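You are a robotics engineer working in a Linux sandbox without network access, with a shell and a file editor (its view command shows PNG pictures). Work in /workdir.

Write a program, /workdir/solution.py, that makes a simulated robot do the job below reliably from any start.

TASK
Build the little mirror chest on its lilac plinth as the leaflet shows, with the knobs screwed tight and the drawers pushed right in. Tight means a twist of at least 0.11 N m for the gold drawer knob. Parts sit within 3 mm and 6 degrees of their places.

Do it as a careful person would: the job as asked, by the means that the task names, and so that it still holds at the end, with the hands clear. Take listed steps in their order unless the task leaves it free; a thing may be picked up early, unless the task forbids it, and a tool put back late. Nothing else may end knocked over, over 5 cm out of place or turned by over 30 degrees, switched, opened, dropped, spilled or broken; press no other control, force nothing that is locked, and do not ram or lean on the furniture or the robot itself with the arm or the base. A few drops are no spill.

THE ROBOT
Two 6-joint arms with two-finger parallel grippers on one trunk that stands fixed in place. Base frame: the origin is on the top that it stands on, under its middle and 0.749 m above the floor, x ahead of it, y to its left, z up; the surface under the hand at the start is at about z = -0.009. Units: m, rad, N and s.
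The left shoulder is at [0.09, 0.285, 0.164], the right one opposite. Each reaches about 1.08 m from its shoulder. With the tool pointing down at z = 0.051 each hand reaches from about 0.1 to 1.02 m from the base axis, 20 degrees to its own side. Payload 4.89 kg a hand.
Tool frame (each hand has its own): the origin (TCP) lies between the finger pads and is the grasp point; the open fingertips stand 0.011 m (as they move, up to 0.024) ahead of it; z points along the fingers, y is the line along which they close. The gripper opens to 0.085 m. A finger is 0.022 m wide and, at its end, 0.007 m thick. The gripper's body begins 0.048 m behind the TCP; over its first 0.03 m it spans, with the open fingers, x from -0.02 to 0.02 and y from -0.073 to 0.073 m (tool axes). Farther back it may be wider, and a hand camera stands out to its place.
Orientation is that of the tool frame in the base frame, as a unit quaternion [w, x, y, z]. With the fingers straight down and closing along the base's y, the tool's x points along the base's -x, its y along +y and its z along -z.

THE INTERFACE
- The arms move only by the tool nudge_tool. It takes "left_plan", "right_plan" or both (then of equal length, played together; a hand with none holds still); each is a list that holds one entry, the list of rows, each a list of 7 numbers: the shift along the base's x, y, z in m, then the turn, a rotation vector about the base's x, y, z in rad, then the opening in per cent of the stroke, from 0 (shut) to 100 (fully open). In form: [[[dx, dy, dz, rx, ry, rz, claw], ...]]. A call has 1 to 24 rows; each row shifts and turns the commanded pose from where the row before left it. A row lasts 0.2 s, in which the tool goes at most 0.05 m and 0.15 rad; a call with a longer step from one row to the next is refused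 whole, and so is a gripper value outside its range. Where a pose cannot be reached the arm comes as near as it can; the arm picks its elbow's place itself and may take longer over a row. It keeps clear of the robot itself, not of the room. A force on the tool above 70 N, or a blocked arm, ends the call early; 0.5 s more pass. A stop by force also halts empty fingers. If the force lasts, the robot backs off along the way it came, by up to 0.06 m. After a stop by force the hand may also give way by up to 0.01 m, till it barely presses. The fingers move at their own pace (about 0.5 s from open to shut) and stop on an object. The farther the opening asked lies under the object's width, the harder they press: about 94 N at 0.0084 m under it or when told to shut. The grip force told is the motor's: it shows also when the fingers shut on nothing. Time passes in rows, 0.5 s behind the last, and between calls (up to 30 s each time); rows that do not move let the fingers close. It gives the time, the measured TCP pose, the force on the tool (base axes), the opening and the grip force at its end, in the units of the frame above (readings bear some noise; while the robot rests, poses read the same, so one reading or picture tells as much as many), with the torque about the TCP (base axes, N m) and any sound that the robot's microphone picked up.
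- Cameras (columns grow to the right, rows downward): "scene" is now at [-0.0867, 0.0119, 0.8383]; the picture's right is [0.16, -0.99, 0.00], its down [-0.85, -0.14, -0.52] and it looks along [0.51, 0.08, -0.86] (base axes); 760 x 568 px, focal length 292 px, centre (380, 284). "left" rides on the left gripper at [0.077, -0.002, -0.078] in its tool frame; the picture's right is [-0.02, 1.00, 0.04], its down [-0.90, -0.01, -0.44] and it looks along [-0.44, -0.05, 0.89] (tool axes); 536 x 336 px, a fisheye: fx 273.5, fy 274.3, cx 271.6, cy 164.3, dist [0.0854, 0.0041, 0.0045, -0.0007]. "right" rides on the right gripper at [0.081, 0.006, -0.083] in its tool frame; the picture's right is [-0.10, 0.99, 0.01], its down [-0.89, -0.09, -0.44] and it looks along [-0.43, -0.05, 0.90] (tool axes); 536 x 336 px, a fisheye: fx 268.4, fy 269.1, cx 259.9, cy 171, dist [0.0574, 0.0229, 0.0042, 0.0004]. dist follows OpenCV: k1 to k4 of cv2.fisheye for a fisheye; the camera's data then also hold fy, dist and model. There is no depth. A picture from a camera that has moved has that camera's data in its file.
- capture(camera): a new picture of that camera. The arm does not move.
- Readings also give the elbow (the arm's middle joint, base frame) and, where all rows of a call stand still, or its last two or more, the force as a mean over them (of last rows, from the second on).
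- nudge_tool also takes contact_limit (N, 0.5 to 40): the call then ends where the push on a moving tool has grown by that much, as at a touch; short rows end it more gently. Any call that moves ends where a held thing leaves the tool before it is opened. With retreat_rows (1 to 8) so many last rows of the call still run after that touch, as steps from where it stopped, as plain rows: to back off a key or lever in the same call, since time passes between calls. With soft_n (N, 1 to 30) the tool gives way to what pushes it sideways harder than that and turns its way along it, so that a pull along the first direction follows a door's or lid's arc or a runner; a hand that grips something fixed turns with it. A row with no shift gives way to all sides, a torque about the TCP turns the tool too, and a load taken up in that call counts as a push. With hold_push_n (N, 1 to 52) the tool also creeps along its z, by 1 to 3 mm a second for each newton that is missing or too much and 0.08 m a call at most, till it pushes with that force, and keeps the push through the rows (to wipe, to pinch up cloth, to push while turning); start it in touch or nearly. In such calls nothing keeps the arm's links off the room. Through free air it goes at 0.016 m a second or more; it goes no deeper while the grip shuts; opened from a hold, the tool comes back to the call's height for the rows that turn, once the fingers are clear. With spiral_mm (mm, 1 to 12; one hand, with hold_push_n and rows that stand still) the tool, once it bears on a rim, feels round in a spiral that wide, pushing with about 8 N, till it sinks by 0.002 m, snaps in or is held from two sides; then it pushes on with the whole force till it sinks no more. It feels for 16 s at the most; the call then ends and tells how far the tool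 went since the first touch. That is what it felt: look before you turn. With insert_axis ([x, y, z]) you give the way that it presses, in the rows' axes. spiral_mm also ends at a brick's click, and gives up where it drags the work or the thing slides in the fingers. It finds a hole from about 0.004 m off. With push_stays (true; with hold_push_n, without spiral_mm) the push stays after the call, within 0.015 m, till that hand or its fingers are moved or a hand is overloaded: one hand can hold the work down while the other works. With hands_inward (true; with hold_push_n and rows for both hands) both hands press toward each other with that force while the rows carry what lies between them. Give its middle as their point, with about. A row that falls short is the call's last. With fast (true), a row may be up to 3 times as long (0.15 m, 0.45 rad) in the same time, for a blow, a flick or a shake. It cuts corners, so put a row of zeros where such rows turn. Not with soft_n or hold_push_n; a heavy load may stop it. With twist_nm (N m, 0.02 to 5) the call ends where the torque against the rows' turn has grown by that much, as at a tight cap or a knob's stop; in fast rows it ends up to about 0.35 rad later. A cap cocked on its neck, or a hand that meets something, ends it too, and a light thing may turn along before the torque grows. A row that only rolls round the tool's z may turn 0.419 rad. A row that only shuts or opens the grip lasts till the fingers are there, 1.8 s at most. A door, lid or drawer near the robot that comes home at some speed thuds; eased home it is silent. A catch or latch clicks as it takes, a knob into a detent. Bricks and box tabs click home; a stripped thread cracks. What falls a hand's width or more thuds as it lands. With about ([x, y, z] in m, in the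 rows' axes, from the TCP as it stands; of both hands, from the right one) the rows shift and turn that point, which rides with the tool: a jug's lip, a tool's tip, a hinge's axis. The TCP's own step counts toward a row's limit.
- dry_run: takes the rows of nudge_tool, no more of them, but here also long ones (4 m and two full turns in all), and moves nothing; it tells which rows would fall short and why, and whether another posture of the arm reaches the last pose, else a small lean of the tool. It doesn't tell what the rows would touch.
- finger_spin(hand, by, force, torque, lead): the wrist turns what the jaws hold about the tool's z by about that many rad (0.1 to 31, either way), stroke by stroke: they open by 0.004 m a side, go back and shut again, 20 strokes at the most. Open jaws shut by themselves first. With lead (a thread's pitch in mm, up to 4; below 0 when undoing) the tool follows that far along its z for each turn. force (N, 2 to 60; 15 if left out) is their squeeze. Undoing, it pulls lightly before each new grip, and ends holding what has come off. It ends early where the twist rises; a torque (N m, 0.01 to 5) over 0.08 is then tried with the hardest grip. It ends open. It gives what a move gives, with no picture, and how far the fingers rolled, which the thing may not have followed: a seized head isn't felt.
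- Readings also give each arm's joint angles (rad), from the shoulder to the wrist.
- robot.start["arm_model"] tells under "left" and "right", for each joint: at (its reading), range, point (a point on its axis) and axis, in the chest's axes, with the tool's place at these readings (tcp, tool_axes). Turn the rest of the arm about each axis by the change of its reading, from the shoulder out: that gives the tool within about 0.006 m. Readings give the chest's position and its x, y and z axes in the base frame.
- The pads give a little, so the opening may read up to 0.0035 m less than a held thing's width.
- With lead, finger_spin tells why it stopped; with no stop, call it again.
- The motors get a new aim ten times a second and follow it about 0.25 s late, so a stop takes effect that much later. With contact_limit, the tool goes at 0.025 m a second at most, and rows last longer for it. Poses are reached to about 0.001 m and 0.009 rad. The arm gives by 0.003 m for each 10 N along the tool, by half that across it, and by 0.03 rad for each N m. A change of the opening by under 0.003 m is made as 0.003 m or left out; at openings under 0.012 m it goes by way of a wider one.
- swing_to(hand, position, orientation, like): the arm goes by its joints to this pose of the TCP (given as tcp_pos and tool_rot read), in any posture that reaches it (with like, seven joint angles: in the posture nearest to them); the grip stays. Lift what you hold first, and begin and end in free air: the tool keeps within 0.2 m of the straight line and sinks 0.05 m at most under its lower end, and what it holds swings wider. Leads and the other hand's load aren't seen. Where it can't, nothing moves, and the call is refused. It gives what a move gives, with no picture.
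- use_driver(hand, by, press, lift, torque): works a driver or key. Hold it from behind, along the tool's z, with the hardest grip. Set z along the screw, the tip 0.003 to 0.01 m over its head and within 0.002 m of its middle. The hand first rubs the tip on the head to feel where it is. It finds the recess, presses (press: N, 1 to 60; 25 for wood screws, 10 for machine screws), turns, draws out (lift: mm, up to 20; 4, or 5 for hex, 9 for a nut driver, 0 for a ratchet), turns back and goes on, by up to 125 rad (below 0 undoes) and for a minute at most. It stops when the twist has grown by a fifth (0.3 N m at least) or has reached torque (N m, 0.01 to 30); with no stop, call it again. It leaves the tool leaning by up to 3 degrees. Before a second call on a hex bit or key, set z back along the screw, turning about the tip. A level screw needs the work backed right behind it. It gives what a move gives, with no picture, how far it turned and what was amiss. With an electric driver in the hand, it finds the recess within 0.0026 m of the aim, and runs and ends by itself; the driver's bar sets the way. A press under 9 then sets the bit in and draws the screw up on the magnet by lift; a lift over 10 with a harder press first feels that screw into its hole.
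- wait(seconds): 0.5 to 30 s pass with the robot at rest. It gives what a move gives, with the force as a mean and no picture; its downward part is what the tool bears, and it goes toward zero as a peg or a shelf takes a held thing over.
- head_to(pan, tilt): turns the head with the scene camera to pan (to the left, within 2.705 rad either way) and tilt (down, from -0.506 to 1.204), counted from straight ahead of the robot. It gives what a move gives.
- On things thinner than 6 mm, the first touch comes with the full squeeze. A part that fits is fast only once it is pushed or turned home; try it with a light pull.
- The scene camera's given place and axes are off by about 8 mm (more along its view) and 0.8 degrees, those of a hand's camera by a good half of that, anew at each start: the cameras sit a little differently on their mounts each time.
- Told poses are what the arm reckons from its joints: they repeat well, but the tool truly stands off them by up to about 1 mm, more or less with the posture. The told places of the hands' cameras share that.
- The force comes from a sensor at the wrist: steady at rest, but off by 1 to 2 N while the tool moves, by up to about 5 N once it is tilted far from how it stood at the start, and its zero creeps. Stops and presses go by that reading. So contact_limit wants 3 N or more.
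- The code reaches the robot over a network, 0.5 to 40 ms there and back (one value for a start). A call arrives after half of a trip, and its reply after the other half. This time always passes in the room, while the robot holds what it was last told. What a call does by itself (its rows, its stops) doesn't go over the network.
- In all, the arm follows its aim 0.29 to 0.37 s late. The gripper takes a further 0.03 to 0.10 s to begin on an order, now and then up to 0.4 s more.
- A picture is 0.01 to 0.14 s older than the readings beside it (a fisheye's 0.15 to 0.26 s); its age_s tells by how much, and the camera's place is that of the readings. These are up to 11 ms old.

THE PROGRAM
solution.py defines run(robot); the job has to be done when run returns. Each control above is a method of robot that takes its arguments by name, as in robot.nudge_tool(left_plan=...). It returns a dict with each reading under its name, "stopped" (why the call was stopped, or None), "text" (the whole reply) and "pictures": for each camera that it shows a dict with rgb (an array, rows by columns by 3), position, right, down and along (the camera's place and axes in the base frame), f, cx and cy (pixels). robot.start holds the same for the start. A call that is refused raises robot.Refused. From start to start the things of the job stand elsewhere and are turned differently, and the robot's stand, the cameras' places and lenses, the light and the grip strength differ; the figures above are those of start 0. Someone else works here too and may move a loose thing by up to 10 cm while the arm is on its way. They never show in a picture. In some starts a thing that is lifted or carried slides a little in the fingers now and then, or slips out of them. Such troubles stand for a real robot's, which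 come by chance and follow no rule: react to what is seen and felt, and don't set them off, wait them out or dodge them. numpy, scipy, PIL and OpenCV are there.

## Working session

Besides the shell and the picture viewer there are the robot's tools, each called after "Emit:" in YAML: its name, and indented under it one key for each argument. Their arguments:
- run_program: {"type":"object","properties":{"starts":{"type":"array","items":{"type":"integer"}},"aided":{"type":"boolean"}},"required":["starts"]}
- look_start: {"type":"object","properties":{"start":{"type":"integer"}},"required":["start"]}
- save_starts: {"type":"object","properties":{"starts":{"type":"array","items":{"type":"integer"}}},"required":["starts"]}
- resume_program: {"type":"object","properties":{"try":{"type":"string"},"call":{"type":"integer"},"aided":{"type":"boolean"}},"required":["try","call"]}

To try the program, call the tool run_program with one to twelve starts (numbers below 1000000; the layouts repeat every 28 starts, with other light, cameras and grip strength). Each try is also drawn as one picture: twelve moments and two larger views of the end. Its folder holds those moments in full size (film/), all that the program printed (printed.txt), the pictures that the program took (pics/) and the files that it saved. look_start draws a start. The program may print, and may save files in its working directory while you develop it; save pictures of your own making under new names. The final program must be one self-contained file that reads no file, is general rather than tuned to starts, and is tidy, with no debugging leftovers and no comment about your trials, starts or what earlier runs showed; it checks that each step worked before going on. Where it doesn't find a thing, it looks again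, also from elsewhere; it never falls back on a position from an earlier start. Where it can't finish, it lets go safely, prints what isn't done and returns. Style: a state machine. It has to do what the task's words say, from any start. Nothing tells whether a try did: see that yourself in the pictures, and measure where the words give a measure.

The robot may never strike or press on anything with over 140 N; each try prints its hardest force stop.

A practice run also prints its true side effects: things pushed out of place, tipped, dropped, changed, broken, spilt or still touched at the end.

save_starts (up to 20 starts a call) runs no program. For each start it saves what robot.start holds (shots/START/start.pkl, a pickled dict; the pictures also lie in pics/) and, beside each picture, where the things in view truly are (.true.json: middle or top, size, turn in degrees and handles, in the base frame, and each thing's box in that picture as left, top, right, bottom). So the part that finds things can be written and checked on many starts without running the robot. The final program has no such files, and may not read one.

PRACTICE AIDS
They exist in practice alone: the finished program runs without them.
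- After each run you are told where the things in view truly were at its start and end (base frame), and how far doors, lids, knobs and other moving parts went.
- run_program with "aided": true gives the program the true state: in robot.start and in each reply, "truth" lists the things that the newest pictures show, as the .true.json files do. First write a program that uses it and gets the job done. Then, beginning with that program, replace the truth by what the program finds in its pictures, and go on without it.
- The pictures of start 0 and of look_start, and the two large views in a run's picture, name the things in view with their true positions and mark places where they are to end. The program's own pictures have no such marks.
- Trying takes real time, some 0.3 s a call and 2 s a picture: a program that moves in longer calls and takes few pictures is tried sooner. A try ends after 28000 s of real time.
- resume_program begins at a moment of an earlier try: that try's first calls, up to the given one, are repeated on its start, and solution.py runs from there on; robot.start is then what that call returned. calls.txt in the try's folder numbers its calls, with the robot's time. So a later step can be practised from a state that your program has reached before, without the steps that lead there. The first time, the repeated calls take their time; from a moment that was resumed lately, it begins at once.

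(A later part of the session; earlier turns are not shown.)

```bash
cd /workdir && ls -la . src dev
```

```text
.:
total 68
drwxr-xr-x  9 agent agent  4096 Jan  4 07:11 .
drwxr-xr-x 22 root  root   4096 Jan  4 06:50 ..
drwxr-xr-x  2 agent agent  4096 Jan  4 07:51 dev
drwxr-xr-x  2 agent agent  4096 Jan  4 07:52 my
drwxr-xr-x  2 agent agent  4096 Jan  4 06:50 pics
drwxr-xr-x 18 agent agent  4096 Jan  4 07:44 runs
drwxr-xr-x 30 agent agent  4096 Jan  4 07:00 shots
-rw-r--r--  1 agent agent 27961 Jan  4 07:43 solution.py
drwxr-xr-x  2 agent agent  4096 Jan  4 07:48 src
drwxr-xr-x  3 agent agent  4096 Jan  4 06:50 start0

dev:
total 100
drwxr-xr-x 2 agent agent  4096 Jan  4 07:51 .
drwxr-xr-x 9 agent agent  4096 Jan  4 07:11 ..
-rw-r--r-- 1 agent agent  4233 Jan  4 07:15 ba.py
-rw-r--r-- 1 agent agent  2164 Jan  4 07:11 base0.py
-rw-r--r-- 1 agent agent   411 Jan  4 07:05 cam0.py
-rw-r--r-- 1 agent agent  2452 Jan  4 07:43 collect.py
-rw-r--r-- 1 agent agent 11266 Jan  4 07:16 core0.py
-rw-r--r-- 1 agent agent  3448 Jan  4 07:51 dims.py
-rw-r--r-- 1 agent agent  2355 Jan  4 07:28 exp0.py
-rw-r--r-- 1 agent agent  2084 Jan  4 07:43 fake.py
-rw-r--r-- 1 agent agent   893 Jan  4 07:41 kin_test.py
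-rw-r--r-- 1 agent agent  2286 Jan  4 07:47 lib.py
-rw-r--r-- 1 agent agent   889 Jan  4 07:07 meas1.py
-rw-r--r-- 1 agent agent  1398 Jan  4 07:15 meas2.py
-rw-r--r-- 1 agent agent  1835 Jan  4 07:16 meas3.py
-rw-r--r-- 1 agent agent  1528 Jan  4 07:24 meas4.py
-rw-r--r-- 1 agent agent   912 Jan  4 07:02 mont.py
-rw-r--r-- 1 agent agent   666 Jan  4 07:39 ortho.py
-rw-r--r-- 1 agent agent  1218 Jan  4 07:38 plot.py
-rw-r--r-- 1 agent agent   676 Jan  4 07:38 q.py
-rw-r--r-- 1 agent agent   938 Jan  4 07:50 t_cal.py
-rw-r--r-- 1 agent agent   906 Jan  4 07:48 t_cal2.py

src:
total 60
drwxr-xr-x 2 agent agent  4096 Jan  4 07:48 .
drwxr-xr-x 9 agent agent  4096 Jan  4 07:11 ..
-rw-r--r-- 1 agent agent  3145 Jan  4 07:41 a_poses.py
-rw-r--r-- 1 agent agent  8737 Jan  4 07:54 b_shapes.py
-rw-r--r-- 1 agent agent  1446 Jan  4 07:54 c_parts.py
-rw-r--r-- 1 agent agent  8360 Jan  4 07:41 d_arm.py
-rw-r--r-- 1 agent agent  5797 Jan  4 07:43 e_desk.py
-rw-r--r-- 1 agent agent 10095 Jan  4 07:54 f_views.py
```

```bash
cd /workdir && cat src/a_poses.py src/b_shapes.py src/c_parts.py
```

```text
"""Build the little mirror chest in the order of its leaflet.

The parts are found by colour and outline and located by fitting their edges in
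the pictures of the hand cameras. Grasps and paths are planned against a model
of the desk. A state machine fetches, fits and checks one part after the other.
"""
import functools
import itertools
from collections import namedtuple

import cv2
import numpy as np
from scipy import ndimage
from scipy.spatial.transform import Rotation

MM = 0.001
DEG = np.pi / 180
EX, EY, EZ = np.eye(3)
SIDES = ("left", "right")
CORNERS = np.array(list(itertools.product((-1, 1), repeat=3)))


class Trouble(Exception):
    """A step did not work out; the state machine decides how to go on."""


# ------------------------------------------------------------------ poses (4 x 4, often stacked)

def norm(v):
    return np.linalg.norm(v, axis=-1)


def dot(a, b):
    return (a * b).sum(-1)


def unit(v):
    v = np.asarray(v, float)
    return v / np.maximum(norm(v), 1e-12)[..., None]


def heading(angle):
    """The level direction at that angle from the x axis."""
    return np.stack([np.cos(angle), np.sin(angle), np.zeros_like(angle, float)], -1)


def pose(position=(0, 0, 0), axes=np.eye(3)):
    position, axes = np.asarray(position, float), np.asarray(axes, float)
    T = np.zeros(np.broadcast_shapes(position.shape[:-1], axes.shape[:-2]) + (4, 4))
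    T[..., :3, :3], T[..., :3, 3], T[..., 3, 3] = axes, position, 1
    return T


def facing(position, y, z):
    """The pose whose z axis is z and whose y axis is as near to y as may be."""
    z = unit(z)
    x = unit(np.cross(y, z))
    return pose(position, np.stack(np.broadcast_arrays(x, np.cross(z, x), z), -1))


def turned(vector, about=(0, 0, 0)):
    """A turn by a rotation vector about a point."""
    axes = Rotation.from_rotvec(vector).as_matrix()
    about = np.asarray(about, float)
    return pose(about - axes @ about, axes)


def moved(step):
    """The pose that a shift and a rotation vector (six numbers) stand for."""
    step = np.asarray(step, float)
    return pose(step[..., :3], Rotation.from_rotvec(step[..., 3:]).as_matrix())


def step_between(a, b):
    """The shift and the rotation vector, in the outer axes, that lead from pose a to pose b."""
    turn = Rotation.from_matrix(b[..., :3, :3] @ np.swapaxes(a[..., :3, :3], -1, -2))
    return np.concatenate([b[..., :3, 3] - a[..., :3, 3], turn.as_rotvec()], -1)


def apart(a, b):
    """The distance and the angle between two poses."""
    step = step_between(a, b)
    return norm(step[..., :3]), norm(step[..., 3:])


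def between(a, b, count):
    """Evenly spaced poses on the straight way from a (left out) to b."""
    steps = np.arange(1, count + 1)[:, None] / count * step_between(a, b)
    return pose(a[:3, 3] + steps[:, :3], moved(steps)[:, :3, :3] @ a[:3, :3])


def inverse(T):
    axes = np.swapaxes(T[..., :3, :3], -1, -2)
    return pose(-(axes @ T[..., :3, 3:])[..., 0], axes)


def apply(T, points):
    if T.ndim == 2:
        return np.asarray(points) @ T[:3, :3].T + T[:3, 3]
    return points @ np.swapaxes(T[:, :3, :3], 1, 2) + T[:, None, :3, 3]


# ------------------------------------------------------------------ shapes

Solid = namedtuple("Solid", "colour low high round")


def box(colour, x, y, z):
    """A block in mm; each extent is a (from, to) pair or a centred length."""
    low, high = np.array([(-e / 2, e / 2) if np.isscalar(e) else sorted(e) for e in (x, y, z)]).T
    return Solid(colour, low * MM, high * MM, False)


def disc(colour, diameter, z):
    return box(colour, diameter, diameter, z)._replace(round=True)


class Shape:
    """Blocks and upright cylinders, less those of the colour "hole", with points on their
    edges and faces."""

    def __init__(self, solids, spacing=3 * MM, rounding=0.0):
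        self.solids, self.rounding = solids, rounding
        self.colours = np.array([solid.colour for solid in solids])
        self.middles = np.array([(solid.low + solid.high) / 2 for solid in solids])
        self.halves = np.array([(solid.high - solid.low) / 2 for solid in solids])
        self.round = np.array([solid.round for solid in solids])
        self.full = self.colours != "hole"
        self.low = (self.middles - self.halves)[self.full].min(0)
        self.high = (self.middles + self.halves)[self.full].max(0)
        self.middle, self.radius = (self.low + self.high) / 2, norm(self.high - self.low) / 2
        if spacing:
            self.sample_edges(spacing)
            self.sample_faces(1.5 * spacing)

    def gaps(self, points):
        """The signed distance from each point to each solid."""
        q = np.abs(points[..., None, :] - self.middles)
        if self.round.any():
            q[..., 0] = np.where(self.round, np.hypot(q[..., 0], q[..., 1]), q[..., 0])
            q[..., 1] *= ~self.round
        q -= self.halves
        return norm(np.maximum(q, 0)) + np.minimum(q.max(-1), 0)

    def contains(self, points):
        inside = self.gaps(points) < 0
        return inside[..., self.full].any(-1) & ~inside[..., ~self.full].any(-1)

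    def blocks(self, eye, points):
        """Whether the shape lies between the eye and each point."""
        halves = self.halves[self.full]
        start = (eye - self.middles[self.full]) / halves
        ray = (points - eye)[:, None] / halves
        ray[np.abs(ray) < 1e-9] = 1e-9
        near = ((-np.sign(ray) - start) / ray).max(2)
        far = ((np.sign(ray) - start) / ray).min(2)
        if self.round.any():
            a, b = dot(ray[..., :2], ray[..., :2]), dot(ray[..., :2], start[:, :2])
            square = b * b - a * (dot(start[:, :2], start[:, :2]) - 1)
            root = np.where(self.round[self.full], np.sign(square) * np.abs(square) ** 0.5, np.inf)
            near, far = np.maximum(near, (-b - root) / a), np.minimum(far, (-b + root) / a)
        return ((near < far) & (far > 0) & (near < 1)).any(1)

    def sample_edges(self, spacing):
        """Points on the outer edges, with each edge's direction and its two faces' normals."""
        samples = []
        for middle, half, is_round in zip(self.middles, self.halves, self.round):
            if is_round:
                rays = heading(np.linspace(0, 2 * np.pi, 8 + int(6 * half[0] / spacing))[1:])
                samples += [(middle + half * (ray + end * EZ), ray, EZ)
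                            for ray in rays for end in (-1, 1)]
                continue
            for k, (i, j) in itertools.product(range(3), itertools.product((-1, 1), repeat=2)):
                along, u, v = np.roll(np.eye(3), -k, 0)
                count = max(1, round(2 * half[k] / spacing))
                samples += [(middle + half * (share * along + i * u + j * v), u, v)
                            for share in (np.arange(count) + 0.5) * 2 / count - 1]
        points, u, v = np.moveaxis(np.array(samples), 1, 0)
        around = np.stack([u + v, u - v, -u - v, v - u], 1)
        filled = self.contains(points[:, None] + around * 0.05 * MM)
        keep = (filled.sum(1) == 1) & (self.colour_at(points) != "pink")
        out = -(around * filled[..., None]).sum(1)
        self.edge_points, self.edge_ways = points[keep], np.cross(u, v)[keep]
        self.edge_faces = np.stack([w * dot(w, out)[:, None] for w in (u, v)], 1)[keep]

    def sample_faces(self, spacing):
        """Points just off the outer faces, with their colours."""
        faces = []
        for middle, half, is_round in zip(self.middles, self.halves, self.round):
            counts = np.ceil(2 * half / spacing).astype(int)
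            for k, end in itertools.product(range(3), (-1, 1)):
                shares = [(np.arange(n) + 0.5) * 2 / n - 1 for n in counts]
                shares[k] = [end]
                grid = np.array(list(itertools.product(*shares)))
                out = np.tile(end * np.eye(3)[k], (len(grid), 1))
                if is_round:
                    grid[:, :2] = unit(grid[:, :2]) * np.abs(grid[:, :2]).max(1, keepdims=True)
                    out = out if k == 2 else unit(grid * [1, 1, 0])
                points, lift = middle + half * grid, out * 0.05 * MM
                faces.append((points + lift)[self.contains(points - lift) & ~self.contains(points + lift)])
        self.face_points = np.vstack(faces)
        self.face_colours = self.colour_at(self.face_points)

    def colour_at(self, points):
        return self.colours[self.full][self.gaps(points)[:, self.full].argmin(1)]

    def outline(self, eye):
        """The edges and the cylinders' contours as seen from the eye: points where they appear,
        points just off the surface there, and their directions."""
        views = dot(self.edge_faces, (eye - self.edge_points)[:, None])
        shares = unit(np.where((views > 0).all(1, keepdims=True), 1, np.abs(views[:, ::-1])))
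        points = [self.edge_points + self.rounding * ((shares - 1)[..., None] * self.edge_faces).sum(1)]
        outside, ways = [self.edge_points + self.edge_faces.sum(1) * 0.02 * MM], [self.edge_ways]
        for middle, half in zip(self.middles[self.round], self.halves[self.round]):
            x, y = (eye - middle)[:2]
            swing = np.arccos(min(1, half[0] / np.hypot(x, y)))
            rays = heading(np.arctan2(y, x) + np.repeat([-swing, swing], 4))
            points.append(middle + half * (rays + np.tile([-0.6, -0.2, 0.2, 0.6], 2)[:, None] * EZ))
            outside.append(points[-1] + rays * 0.02 * MM)
            ways.append(np.tile(EZ, (8, 1)))
        return np.vstack(points), np.vstack(outside), np.vstack(ways)


class Thing:
    """A shape at some pose and scale."""

    def __init__(self, shape, where, scale=1.0):
        self.shape, self.pose, self.scale = shape, where, scale

    def at(self, x=0, y=0, z=0):
        """The thing's frame, shifted by mm of its drawing."""
        return self.pose @ pose(np.array([x, y, z]) * MM * self.scale)

    def to_world(self, points):
        return apply(self.pose, points * self.scale)

    def to_own(self, points):
        return (points - self.pose[:3, 3]) @ self.pose[:3, :3] / self.scale

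    @property
    def middle(self):
        return self.to_world(self.shape.middle)

    def gap(self, points, far):
        """The distance from each point to the thing, or far if it is more than that."""
        own = self.to_own(points)
        margin = far / self.scale
        near = ((own > self.shape.low - margin) & (own < self.shape.high + margin)).all(-1)
        gap = np.full(near.shape, far)
        if near.any():
            gap[near] = self.shape.gaps(own[near])[:, self.shape.full].min(1) * self.scale
        return np.minimum(gap, far)

    def hides(self, eye, points):
        hidden = norm(np.cross(unit(points - eye), self.middle - eye)) < self.shape.radius * self.scale
        if hidden.any():
            hidden[hidden] = self.shape.blocks(self.to_own(eye), self.to_own(points[hidden]))
        return hidden


def fingertip(width):
    """How far the fingertips stand ahead of the TCP at that opening."""
    return np.sqrt(0.0575 ** 2 - (width / 2 - 0.0057) ** 2) - 0.033


def finger_solids(width):
    """Both fingers with their links, in the tool frame."""
    y, z = width / 2 / MM, fingertip(width) / MM
    blocks = [(22, y, y + 8, z - 38, z), (22, y + 6, y + 14, z - 38, z - 15),
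              (28, y + 2, y + 22, z - 45, z - 28), (40, y + 1, y + 15, z - 58, z - 38),
              (28, y + 15, y + 32, z - 58, z - 39), (40, 0, y + 8, -75, z - 56),
              (24, y + 18, y / 2 + 52, z - 72, z - 54), (24, 30, y / 4 + 62, -94, z - 70)]
    return [box("black", wide, (side * inner, side * outer), (back, front))
            for wide, inner, outer, back, front in blocks for side in (1, -1)]


HAND_BODY = [disc("black", 80, (-150, -66)), box("black", (36, 96), 36, (-108, -66)),
             box("black", (-62, -36), 36, (-108, -78))]


# ------------------------------------------------------------------ the kit, in mm at scale 1

WALL_XS, BAY_XS, POST_XS = (-94.5, -31.5, 31.5, 94.5), (-63, 0, 63), (-56, 56)


def slots(z):
    return [box("hole", 197, (33.5, 41.5), z)] + [box("hole", (x - 4, x + 4), (-40.5, 30.5), z) for x in WALL_XS]


PLINTH = Shape([box("lilac", 209.7, 93.7, (3.2, 16)), *slots((10, 16))])
LONG_WALL = Shape([box("white", 196, 7, (0, 57))], rounding=1.3 * MM)
SHORT_WALL = Shape([box("white", 7, 70, (0, 57))], 2 * MM, 1.3 * MM)
TOP = Shape([box("lilac", 209.7, 93.8, (0, 8)), box("lilac", 143.8, (8.1, 31.9), (8, 26)), *slots((0, 5))]
            + [box("hole", (x - 5.45, x + 5.45), (14.55, 25.45), (15, 26)) for x in POST_XS])
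DRAWER = Shape([box("wood", 53, (-22, 19), (0, 66)), box("white", 54, 44, (66, 72)),
                disc("steel", 5, (72, 80)), box("hole", 47, (-19, 19), (3, 66))], 2 * MM, 0.4 * MM)
KNOB = Shape([disc("gold", 20.8, (7, 18)), disc("gold", 14.5, (0, 7))], 1.5 * MM, 1.5 * MM)
POST = Shape([box("white", 16, 16, (10, 84)), box("hole", (2, 8), 6.2, (10, 84)),
              box("wood", (-6, 1), 7, (84, 91)), box("wood", 10, 10, (0, 10))], 2 * MM, 0.5 * MM)
PANE = Shape([box("mirror", 107, 5, (0, 71))], rounding=0.6 * MM)
RAIL = Shape([box("lilac", 140, 18, (0, 16)), box("pink", 30, 8, (16, 41.6))], rounding=0.5 * MM)
WALL_RACK = Shape([box("wood", 230, 150, (0, 14))])
POST_RACK = Shape([box("wood", 250, 50, (0, 14))])
```

```bash
cd /workdir && cat src/d_arm.py src/e_desk.py
```

```text
# ------------------------------------------------------------------ the arms

class Linkage:
    """Closed-form kinematics of an arm in its elbow-up posture; the left one is a mirror image."""

    JOINTS = [0, 1, 3, 4, 5, 6]
    RADII = np.array([0.075] * 3 + [0.07] * 2 + [0.055] * 7 + [0.065] * 3 + [0.045] * 8 + [0.055] * 9)
    UPPER, LOWER, WRIST = slice(0, 15), slice(15, 23), slice(23, None)

    def __init__(self, model, chest):
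        points = np.array(model["point"])[self.JOINTS]
        axes = np.array(model["axis"])[self.JOINTS]
        self.low, self.high = np.array(model["range"])[self.JOINTS].T
        self.base = points[0] + chest
        self.mirror = np.array([1, np.sign(axes[0, 2]), 1])
        self.shoulder, self.elbow, _, self.offset = (points[1:5] - points[0]) @ axes[1] * self.mirror[1]
        self.upper, self.lower = norm(np.cross(np.diff(points[1:4], axis=0), axes[1]))
        self.wrist = abs((points[5] - points[4]) @ axes[4])
        self.hand = abs((model["tcp"] - points[4]) @ axes[5])

    def solve(self, tools):
        """The joint angles for each tool pose, and how far they keep from limits and singularities."""
        x, z = tools[:, :3, 0] * self.mirror, tools[:, :3, 2] * self.mirror
        centre = (tools[:, :3, 3] - self.base) * self.mirror - self.hand * z
        aside = np.arcsin(np.clip(self.offset / norm(centre[:, :2]), 0, 1))
        pan = np.arctan2(centre[:, 1], centre[:, 0]) - aside
        out, across = heading(pan), heading(pan + np.pi / 2)
        link = unit(np.cross(z, across))
        end = centre - self.wrist * link
        u, v = dot(end, out), end[:, 2]
        cosine = (u * u + v * v - self.upper ** 2 - self.lower ** 2) / (2 * self.upper * self.lower)
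        bend = np.arccos(np.clip(cosine, -1, 1))
        lift = np.arctan2(u, v) - np.arctan2(self.lower * np.sin(bend), self.upper + self.lower * cosine)
        pitch = lift + bend + np.arctan2(link[:, 2], dot(link, out))
        yaw = np.arccos(np.clip(dot(z, across), -1, 1))
        roll = np.arctan2(-dot(x, np.cross(z, link)), -dot(x, link))
        joints = np.stack([pan, lift, bend, pitch, yaw, roll], 1)
        margins = np.c_[joints - self.low, self.high - joints, bend - 0.4, yaw - 0.4, 2.74 - yaw, 0.85 - aside]
        return joints, margins.min(1) - 0.05

    def place(self, joints):
        """The tool pose and the middles of the spheres that cover the arm, for each set of angles."""
        pan, lift, bend, pitch, yaw, roll = joints.T[..., None]
        out, across = heading(pan[:, 0]), heading(pan[:, 0] + np.pi / 2)
        elbow = self.upper * (np.sin(lift) * out + np.cos(lift) * EZ)
        end = elbow + self.lower * (np.sin(lift + bend) * out + np.cos(lift + bend) * EZ)
        link = np.cos(lift + bend - pitch) * out - np.sin(lift + bend - pitch) * EZ
        z = np.cos(yaw) * across + np.sin(yaw) * np.cross(across, link)
        x = -np.cos(roll) * link - np.sin(roll) * np.cross(z, link)
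        knee = end + self.offset * across
        centre = knee + self.wrist * link
        spheres = ([0 * out - height * EZ for height in (0.12, 0.06, 0)]
                   + [share * self.shoulder * across for share in (0.5, 1)]
                   + [self.shoulder * across + k / 8 * elbow for k in range(1, 8)]
                   + [elbow + share * self.shoulder * across for share in (1, 0.5, 0.1)]
                   + [elbow + self.elbow * across + k / 9 * (end - elbow) for k in range(1, 9)]
                   + [end + share * self.offset * across for share in (0, 0.5)]
                   + [knee + share * self.wrist * link for share in (-0.15, 0.4)]
                   + [centre + length * z for length in (-0.015, 0.01, 0.035, 0.06, 0.085)])
        x, z, tcp = x * self.mirror, z * self.mirror, (centre + self.hand * z) * self.mirror
        tools = pose(tcp + self.base, np.stack([x, np.cross(z, x), z], -1))
        return tools, np.stack(spheres, 1) * self.mirror + self.base

    def sweep(self, start, goal):
        """The tool poses, a row apart, on the straight way in joint space from start to goal."""
        (a, b), _ = self.solve(np.array([start, goal]))
        shares = np.linspace(0, 1, 60)
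        fine = self.place(a + shares[:, None] * (b - a))[0]
        lengths, angles = apart(fine[:-1], fine[1:])
        rows = np.r_[0, np.cumsum(np.maximum(lengths / Arm.ROW_LENGTH, angles / Arm.ROW_ANGLE))]
        shares = np.interp(np.linspace(0, rows[-1], int(rows[-1]) + 2)[1:-1], rows, shares)
        return np.array([*self.place(a + shares[:, None] * (b - a))[0], goal])


class Link:
    """The robot's controls, with the newest readings kept."""

    def __init__(self, robot):
        self.robot, self.readings = robot, dict(robot.start)

    def call(self, control, **arguments):
        try:
            reply = getattr(self.robot, control)(**arguments)
        except self.robot.Refused as refusal:
            raise Trouble(f"{control} was refused: {refusal}") from refusal
        self.readings.update(reply)
        return reply


class Arm:
    """One arm with its gripper. The aim is the commanded pose, the tool the measured one."""

    ROW_LENGTH, ROW_ANGLE, ROWS = 0.044, 0.135, 24
    STROKE = 0.0853
    RESOLUTION = np.array([MM] * 3 + [0.5 * DEG] * 3)

    def __init__(self, link, side):
        self.link, self.side = link, side
        self.linkage = Linkage(link.readings["arm_model"][side], link.readings["chest position"])
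        self.aim, self.opening = self.tool, self.STROKE
        self.load, self.hold = None, None

    def reading(self, name):
        return np.array(self.link.readings[f"{self.side}_{name}"], float)

    @property
    def tool(self):
        return pose(self.reading("tcp_pos"), Rotation.from_quat(np.roll(self.reading("tool_rot"), -1)).as_matrix())

    @property
    def force(self):
        return self.reading("wrist_force")

    @property
    def width(self):
        return float(self.reading("grip_width"))

    @property
    def joints(self):
        return self.reading("joint angles")[Linkage.JOINTS]

    @property
    def spheres(self):
        return self.linkage.place(self.joints[None])[1][0]

    def play(self, path, **options):
        """Command the poses of the path, one a row. Tells whether the robot stopped early."""
        path = np.array(path)
        claw = float(np.clip(100 * self.opening / self.STROKE, 0, 100))
        stopped = False
        for first in range(0, len(path), self.ROWS):
            poses = np.array([self.aim, *path[first:first + self.ROWS]])
            rows = [[*row, claw] for row in step_between(poses[:-1], poses[1:]).tolist()]
            stopped = bool(self.link.call("nudge_tool", **{f"{self.side}_plan": [rows]}, **options)["stopped"])
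            self.aim = self.tool if stopped or "hold_push_n" in options else poses[-1]
            if self.load:
                self.load.pose = self.tool @ self.hold
            if stopped:
                break
            distance, angle = apart(self.aim, self.tool)
            if distance > 0.025 or angle > 0.1:
                self.aim = self.tool
                raise Trouble(f"the {self.side} arm fell short of its aim")
        return stopped

    def line(self, start, goal, pace=1.0):
        distance, angle = apart(start, goal)
        return between(start, goal, 1 + int(max(distance / self.ROW_LENGTH, angle / self.ROW_ANGLE) / pace))

    def glide(self, goal, pace=1.0, **options):
        """Go straight to the goal. Tells whether the robot stopped early."""
        return self.play(self.line(self.aim, goal, pace), **options)

    def rest(self, rows=2):
        self.play([self.aim] * rows)

    def settle(self, goal):
        """In free air, come as near to the goal as the motors' resolution allows."""
        if self.play([*self.line(self.aim, goal), goal]):
            raise Trouble(f"the {self.side} hand met something")
        for _ in range(2):
            self.aim = self.tool
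            error = step_between(self.aim, goal) / self.RESOLUTION
            if np.abs(error).max() < 0.65:
                break
            step = np.round(error) * self.RESOLUTION
            self.play([pose(step[:3]) @ turned(step[3:], self.aim[:3, 3]) @ self.aim] * 2)
        self.aim = self.tool

    def grip(self, opening):
        self.opening = min(opening, self.STROKE)
        self.rest(1)


# ------------------------------------------------------------------ the desk and the ways across it

@functools.lru_cache(maxsize=None)
def hand_model(width_mm):
    """The hand's shape at that opening and points that cover it."""
    shape = Shape(finger_solids(width_mm * MM) + HAND_BODY, 5 * MM)
    corners = (shape.middles[:, None] + shape.halves[:, None] * CORNERS).reshape(-1, 3)
    points = np.vstack([corners, shape.edge_points, shape.face_points])
    cell = np.where(points[:, 2:] > -0.015, 4.5 * MM, 13 * MM)
    return shape, points[np.unique(np.round(points / cell) * cell, axis=0, return_index=True)[1]]


def hand_at(tool, width):
    return Thing(hand_model(round(width / MM))[0], tool)


class Desk:
    """What is known to stand on and around the desk."""

    FAR = 0.03

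    def __init__(self, arms):
        self.arms, self.height = arms, 0.0
        self.things, self.walls = [], []
        stand = [box("grey", (-110, 50), 70, (0, 130)), disc("grey", 130, (0, 45)), box("grey", (-130, 5), 80, (0, 900))]
        self.fixtures = [Thing(Shape(stand, None), pose())]
        self.fixtures += [Thing(Shape([box("grey", 200, 200, (0, 18))], None), pose(arm.linkage.base * [1, 1, 0]))
                          for arm in arms]

    def other(self, arm):
        return self.arms[arm is self.arms[0]]

    @staticmethod
    def parking(arm):
        return facing(arm.linkage.base + arm.linkage.mirror * [0.33, 0.05, 0.17], EY, -EZ)

    def clearance(self, arm, tools, width, load=None, things=None, beside=None):
        """How far the arm, the hand and its load keep from everything else, for each tool pose.

        load is a thing posed in the tool frame, and beside the other hand's pose and opening
        (parked if left out). A pose out of reach counts as -1.
        """
        tools = np.reshape(tools, (-1, 4, 4))
        joints, margins = arm.linkage.solve(tools)
        result = np.full(len(tools), -1.0)
        reached = margins > 0
        if not reached.any():
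            return result
        tools, radii = tools[reached], Linkage.RADII
        spheres = arm.linkage.place(joints[reached])[1]
        own = hand_model(round(width / MM))[1]
        if load:
            own = np.vstack([own, load.to_world(load.shape.edge_points[::2])])
        points = apply(tools, own)
        other = self.other(arm)
        other_tool, other_width = beside or (self.parking(other), Arm.STROKE)
        other_spheres = other.linkage.place(other.linkage.solve(other_tool[None])[0])[1]
        gaps = [points[..., 2] - self.height, (spheres[..., 2] - radii - self.height)[:, Linkage.WRIST]]
        for thing in [*(self.things if things is None else things), *self.fixtures, *self.walls,
                      hand_at(other_tool, other_width)]:
            if thing is not arm.load:
                near = thing.gap(tools[:, :3, 3], 1.0) < norm(own).max() + self.FAR
                gap = np.full((len(tools), 1), self.FAR)
                gap[near, 0] = thing.gap(points[near], self.FAR).min(1)
                gaps += [gap, (thing.gap(spheres, 0.11) - radii)[:, 5:]]
        few, trunk = points[:, ::7], slice(0, Linkage.WRIST.start)
        for a, a_radii, b, b_radii in (
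                (few, 0.015, spheres[:, trunk], radii[trunk]), (few, 0.015, other_spheres, radii),
                (spheres, radii[:, None] + 0.01, other_spheres, radii),
                (spheres[:, Linkage.WRIST], radii[Linkage.WRIST, None], spheres[:, Linkage.UPPER], radii[Linkage.UPPER])):
            gaps.append((norm(a[:, :, None] - b[:, None]) - a_radii - b_radii).min(2))
        result[reached] = np.min([gap.min(1) for gap in gaps], 0)
        return result

    def lifted(self, tool, height, width, load=None):
        """The pose, raised if need be till hand and load are that high above the desk."""
        lowest = apply(tool, hand_model(round(width / MM))[1])[:, 2].min()
        if load:
            lowest = min(lowest, apply(tool, load.to_world(load.shape.edge_points))[:, 2].min())
        return pose(EZ * max(0.0, self.height + height - lowest)) @ tool

    def route(self, arm, goal, heights=(0.115, 0.16, 0.21, 0.27)):
        """A clear way for the arm: up, across in joint space and down again."""
        other = self.other(arm)
        start, width = arm.aim, max(arm.width, arm.opening)
        load = arm.load and Thing(arm.load.shape, arm.hold, arm.load.scale)
        scene = dict(width=width, load=load, beside=(other.tool, other.width))
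        ends = self.clearance(arm, [start, goal], **scene)
        if ends[1] < 0:
            raise Trouble(f"the {arm.side} arm has no room at its goal")
        for by_way_of, height in itertools.product(((), (self.parking(arm),)), heights):
            stops = [self.lifted(start, height, width, load), *by_way_of, self.lifted(goal, height, width, load)]
            across = np.vstack([arm.linkage.sweep(a, b) for a, b in zip(stops, stops[1:])])
            legs = [(start, arm.line(start, stops[0]), min(ends[0], 0.008) - 0.003),
                    (stops[0], across, 0.012),
                    (stops[-1], arm.line(stops[-1], goal), min(ends[1], 0.008) - 0.003)]
            if all(self.clearance(arm, finer(first, leg), **scene).min() >= need for first, leg, need in legs):
                return np.vstack([leg for _, leg, _ in legs])
        raise Trouble(f"the {arm.side} arm has no clear way")

    def travel(self, arm, goal, **options):
        if arm.play(self.route(arm, goal, **options)):
            raise Trouble(f"the {arm.side} arm met something on its way")

    def park(self, arm):
        if apart(arm.aim, self.parking(arm))[0] > 0.01:
            self.travel(arm, self.parking(arm))


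def finer(start, path):
    return np.vstack([between(a, b, 2) for a, b in zip([start, *path], path)])
```

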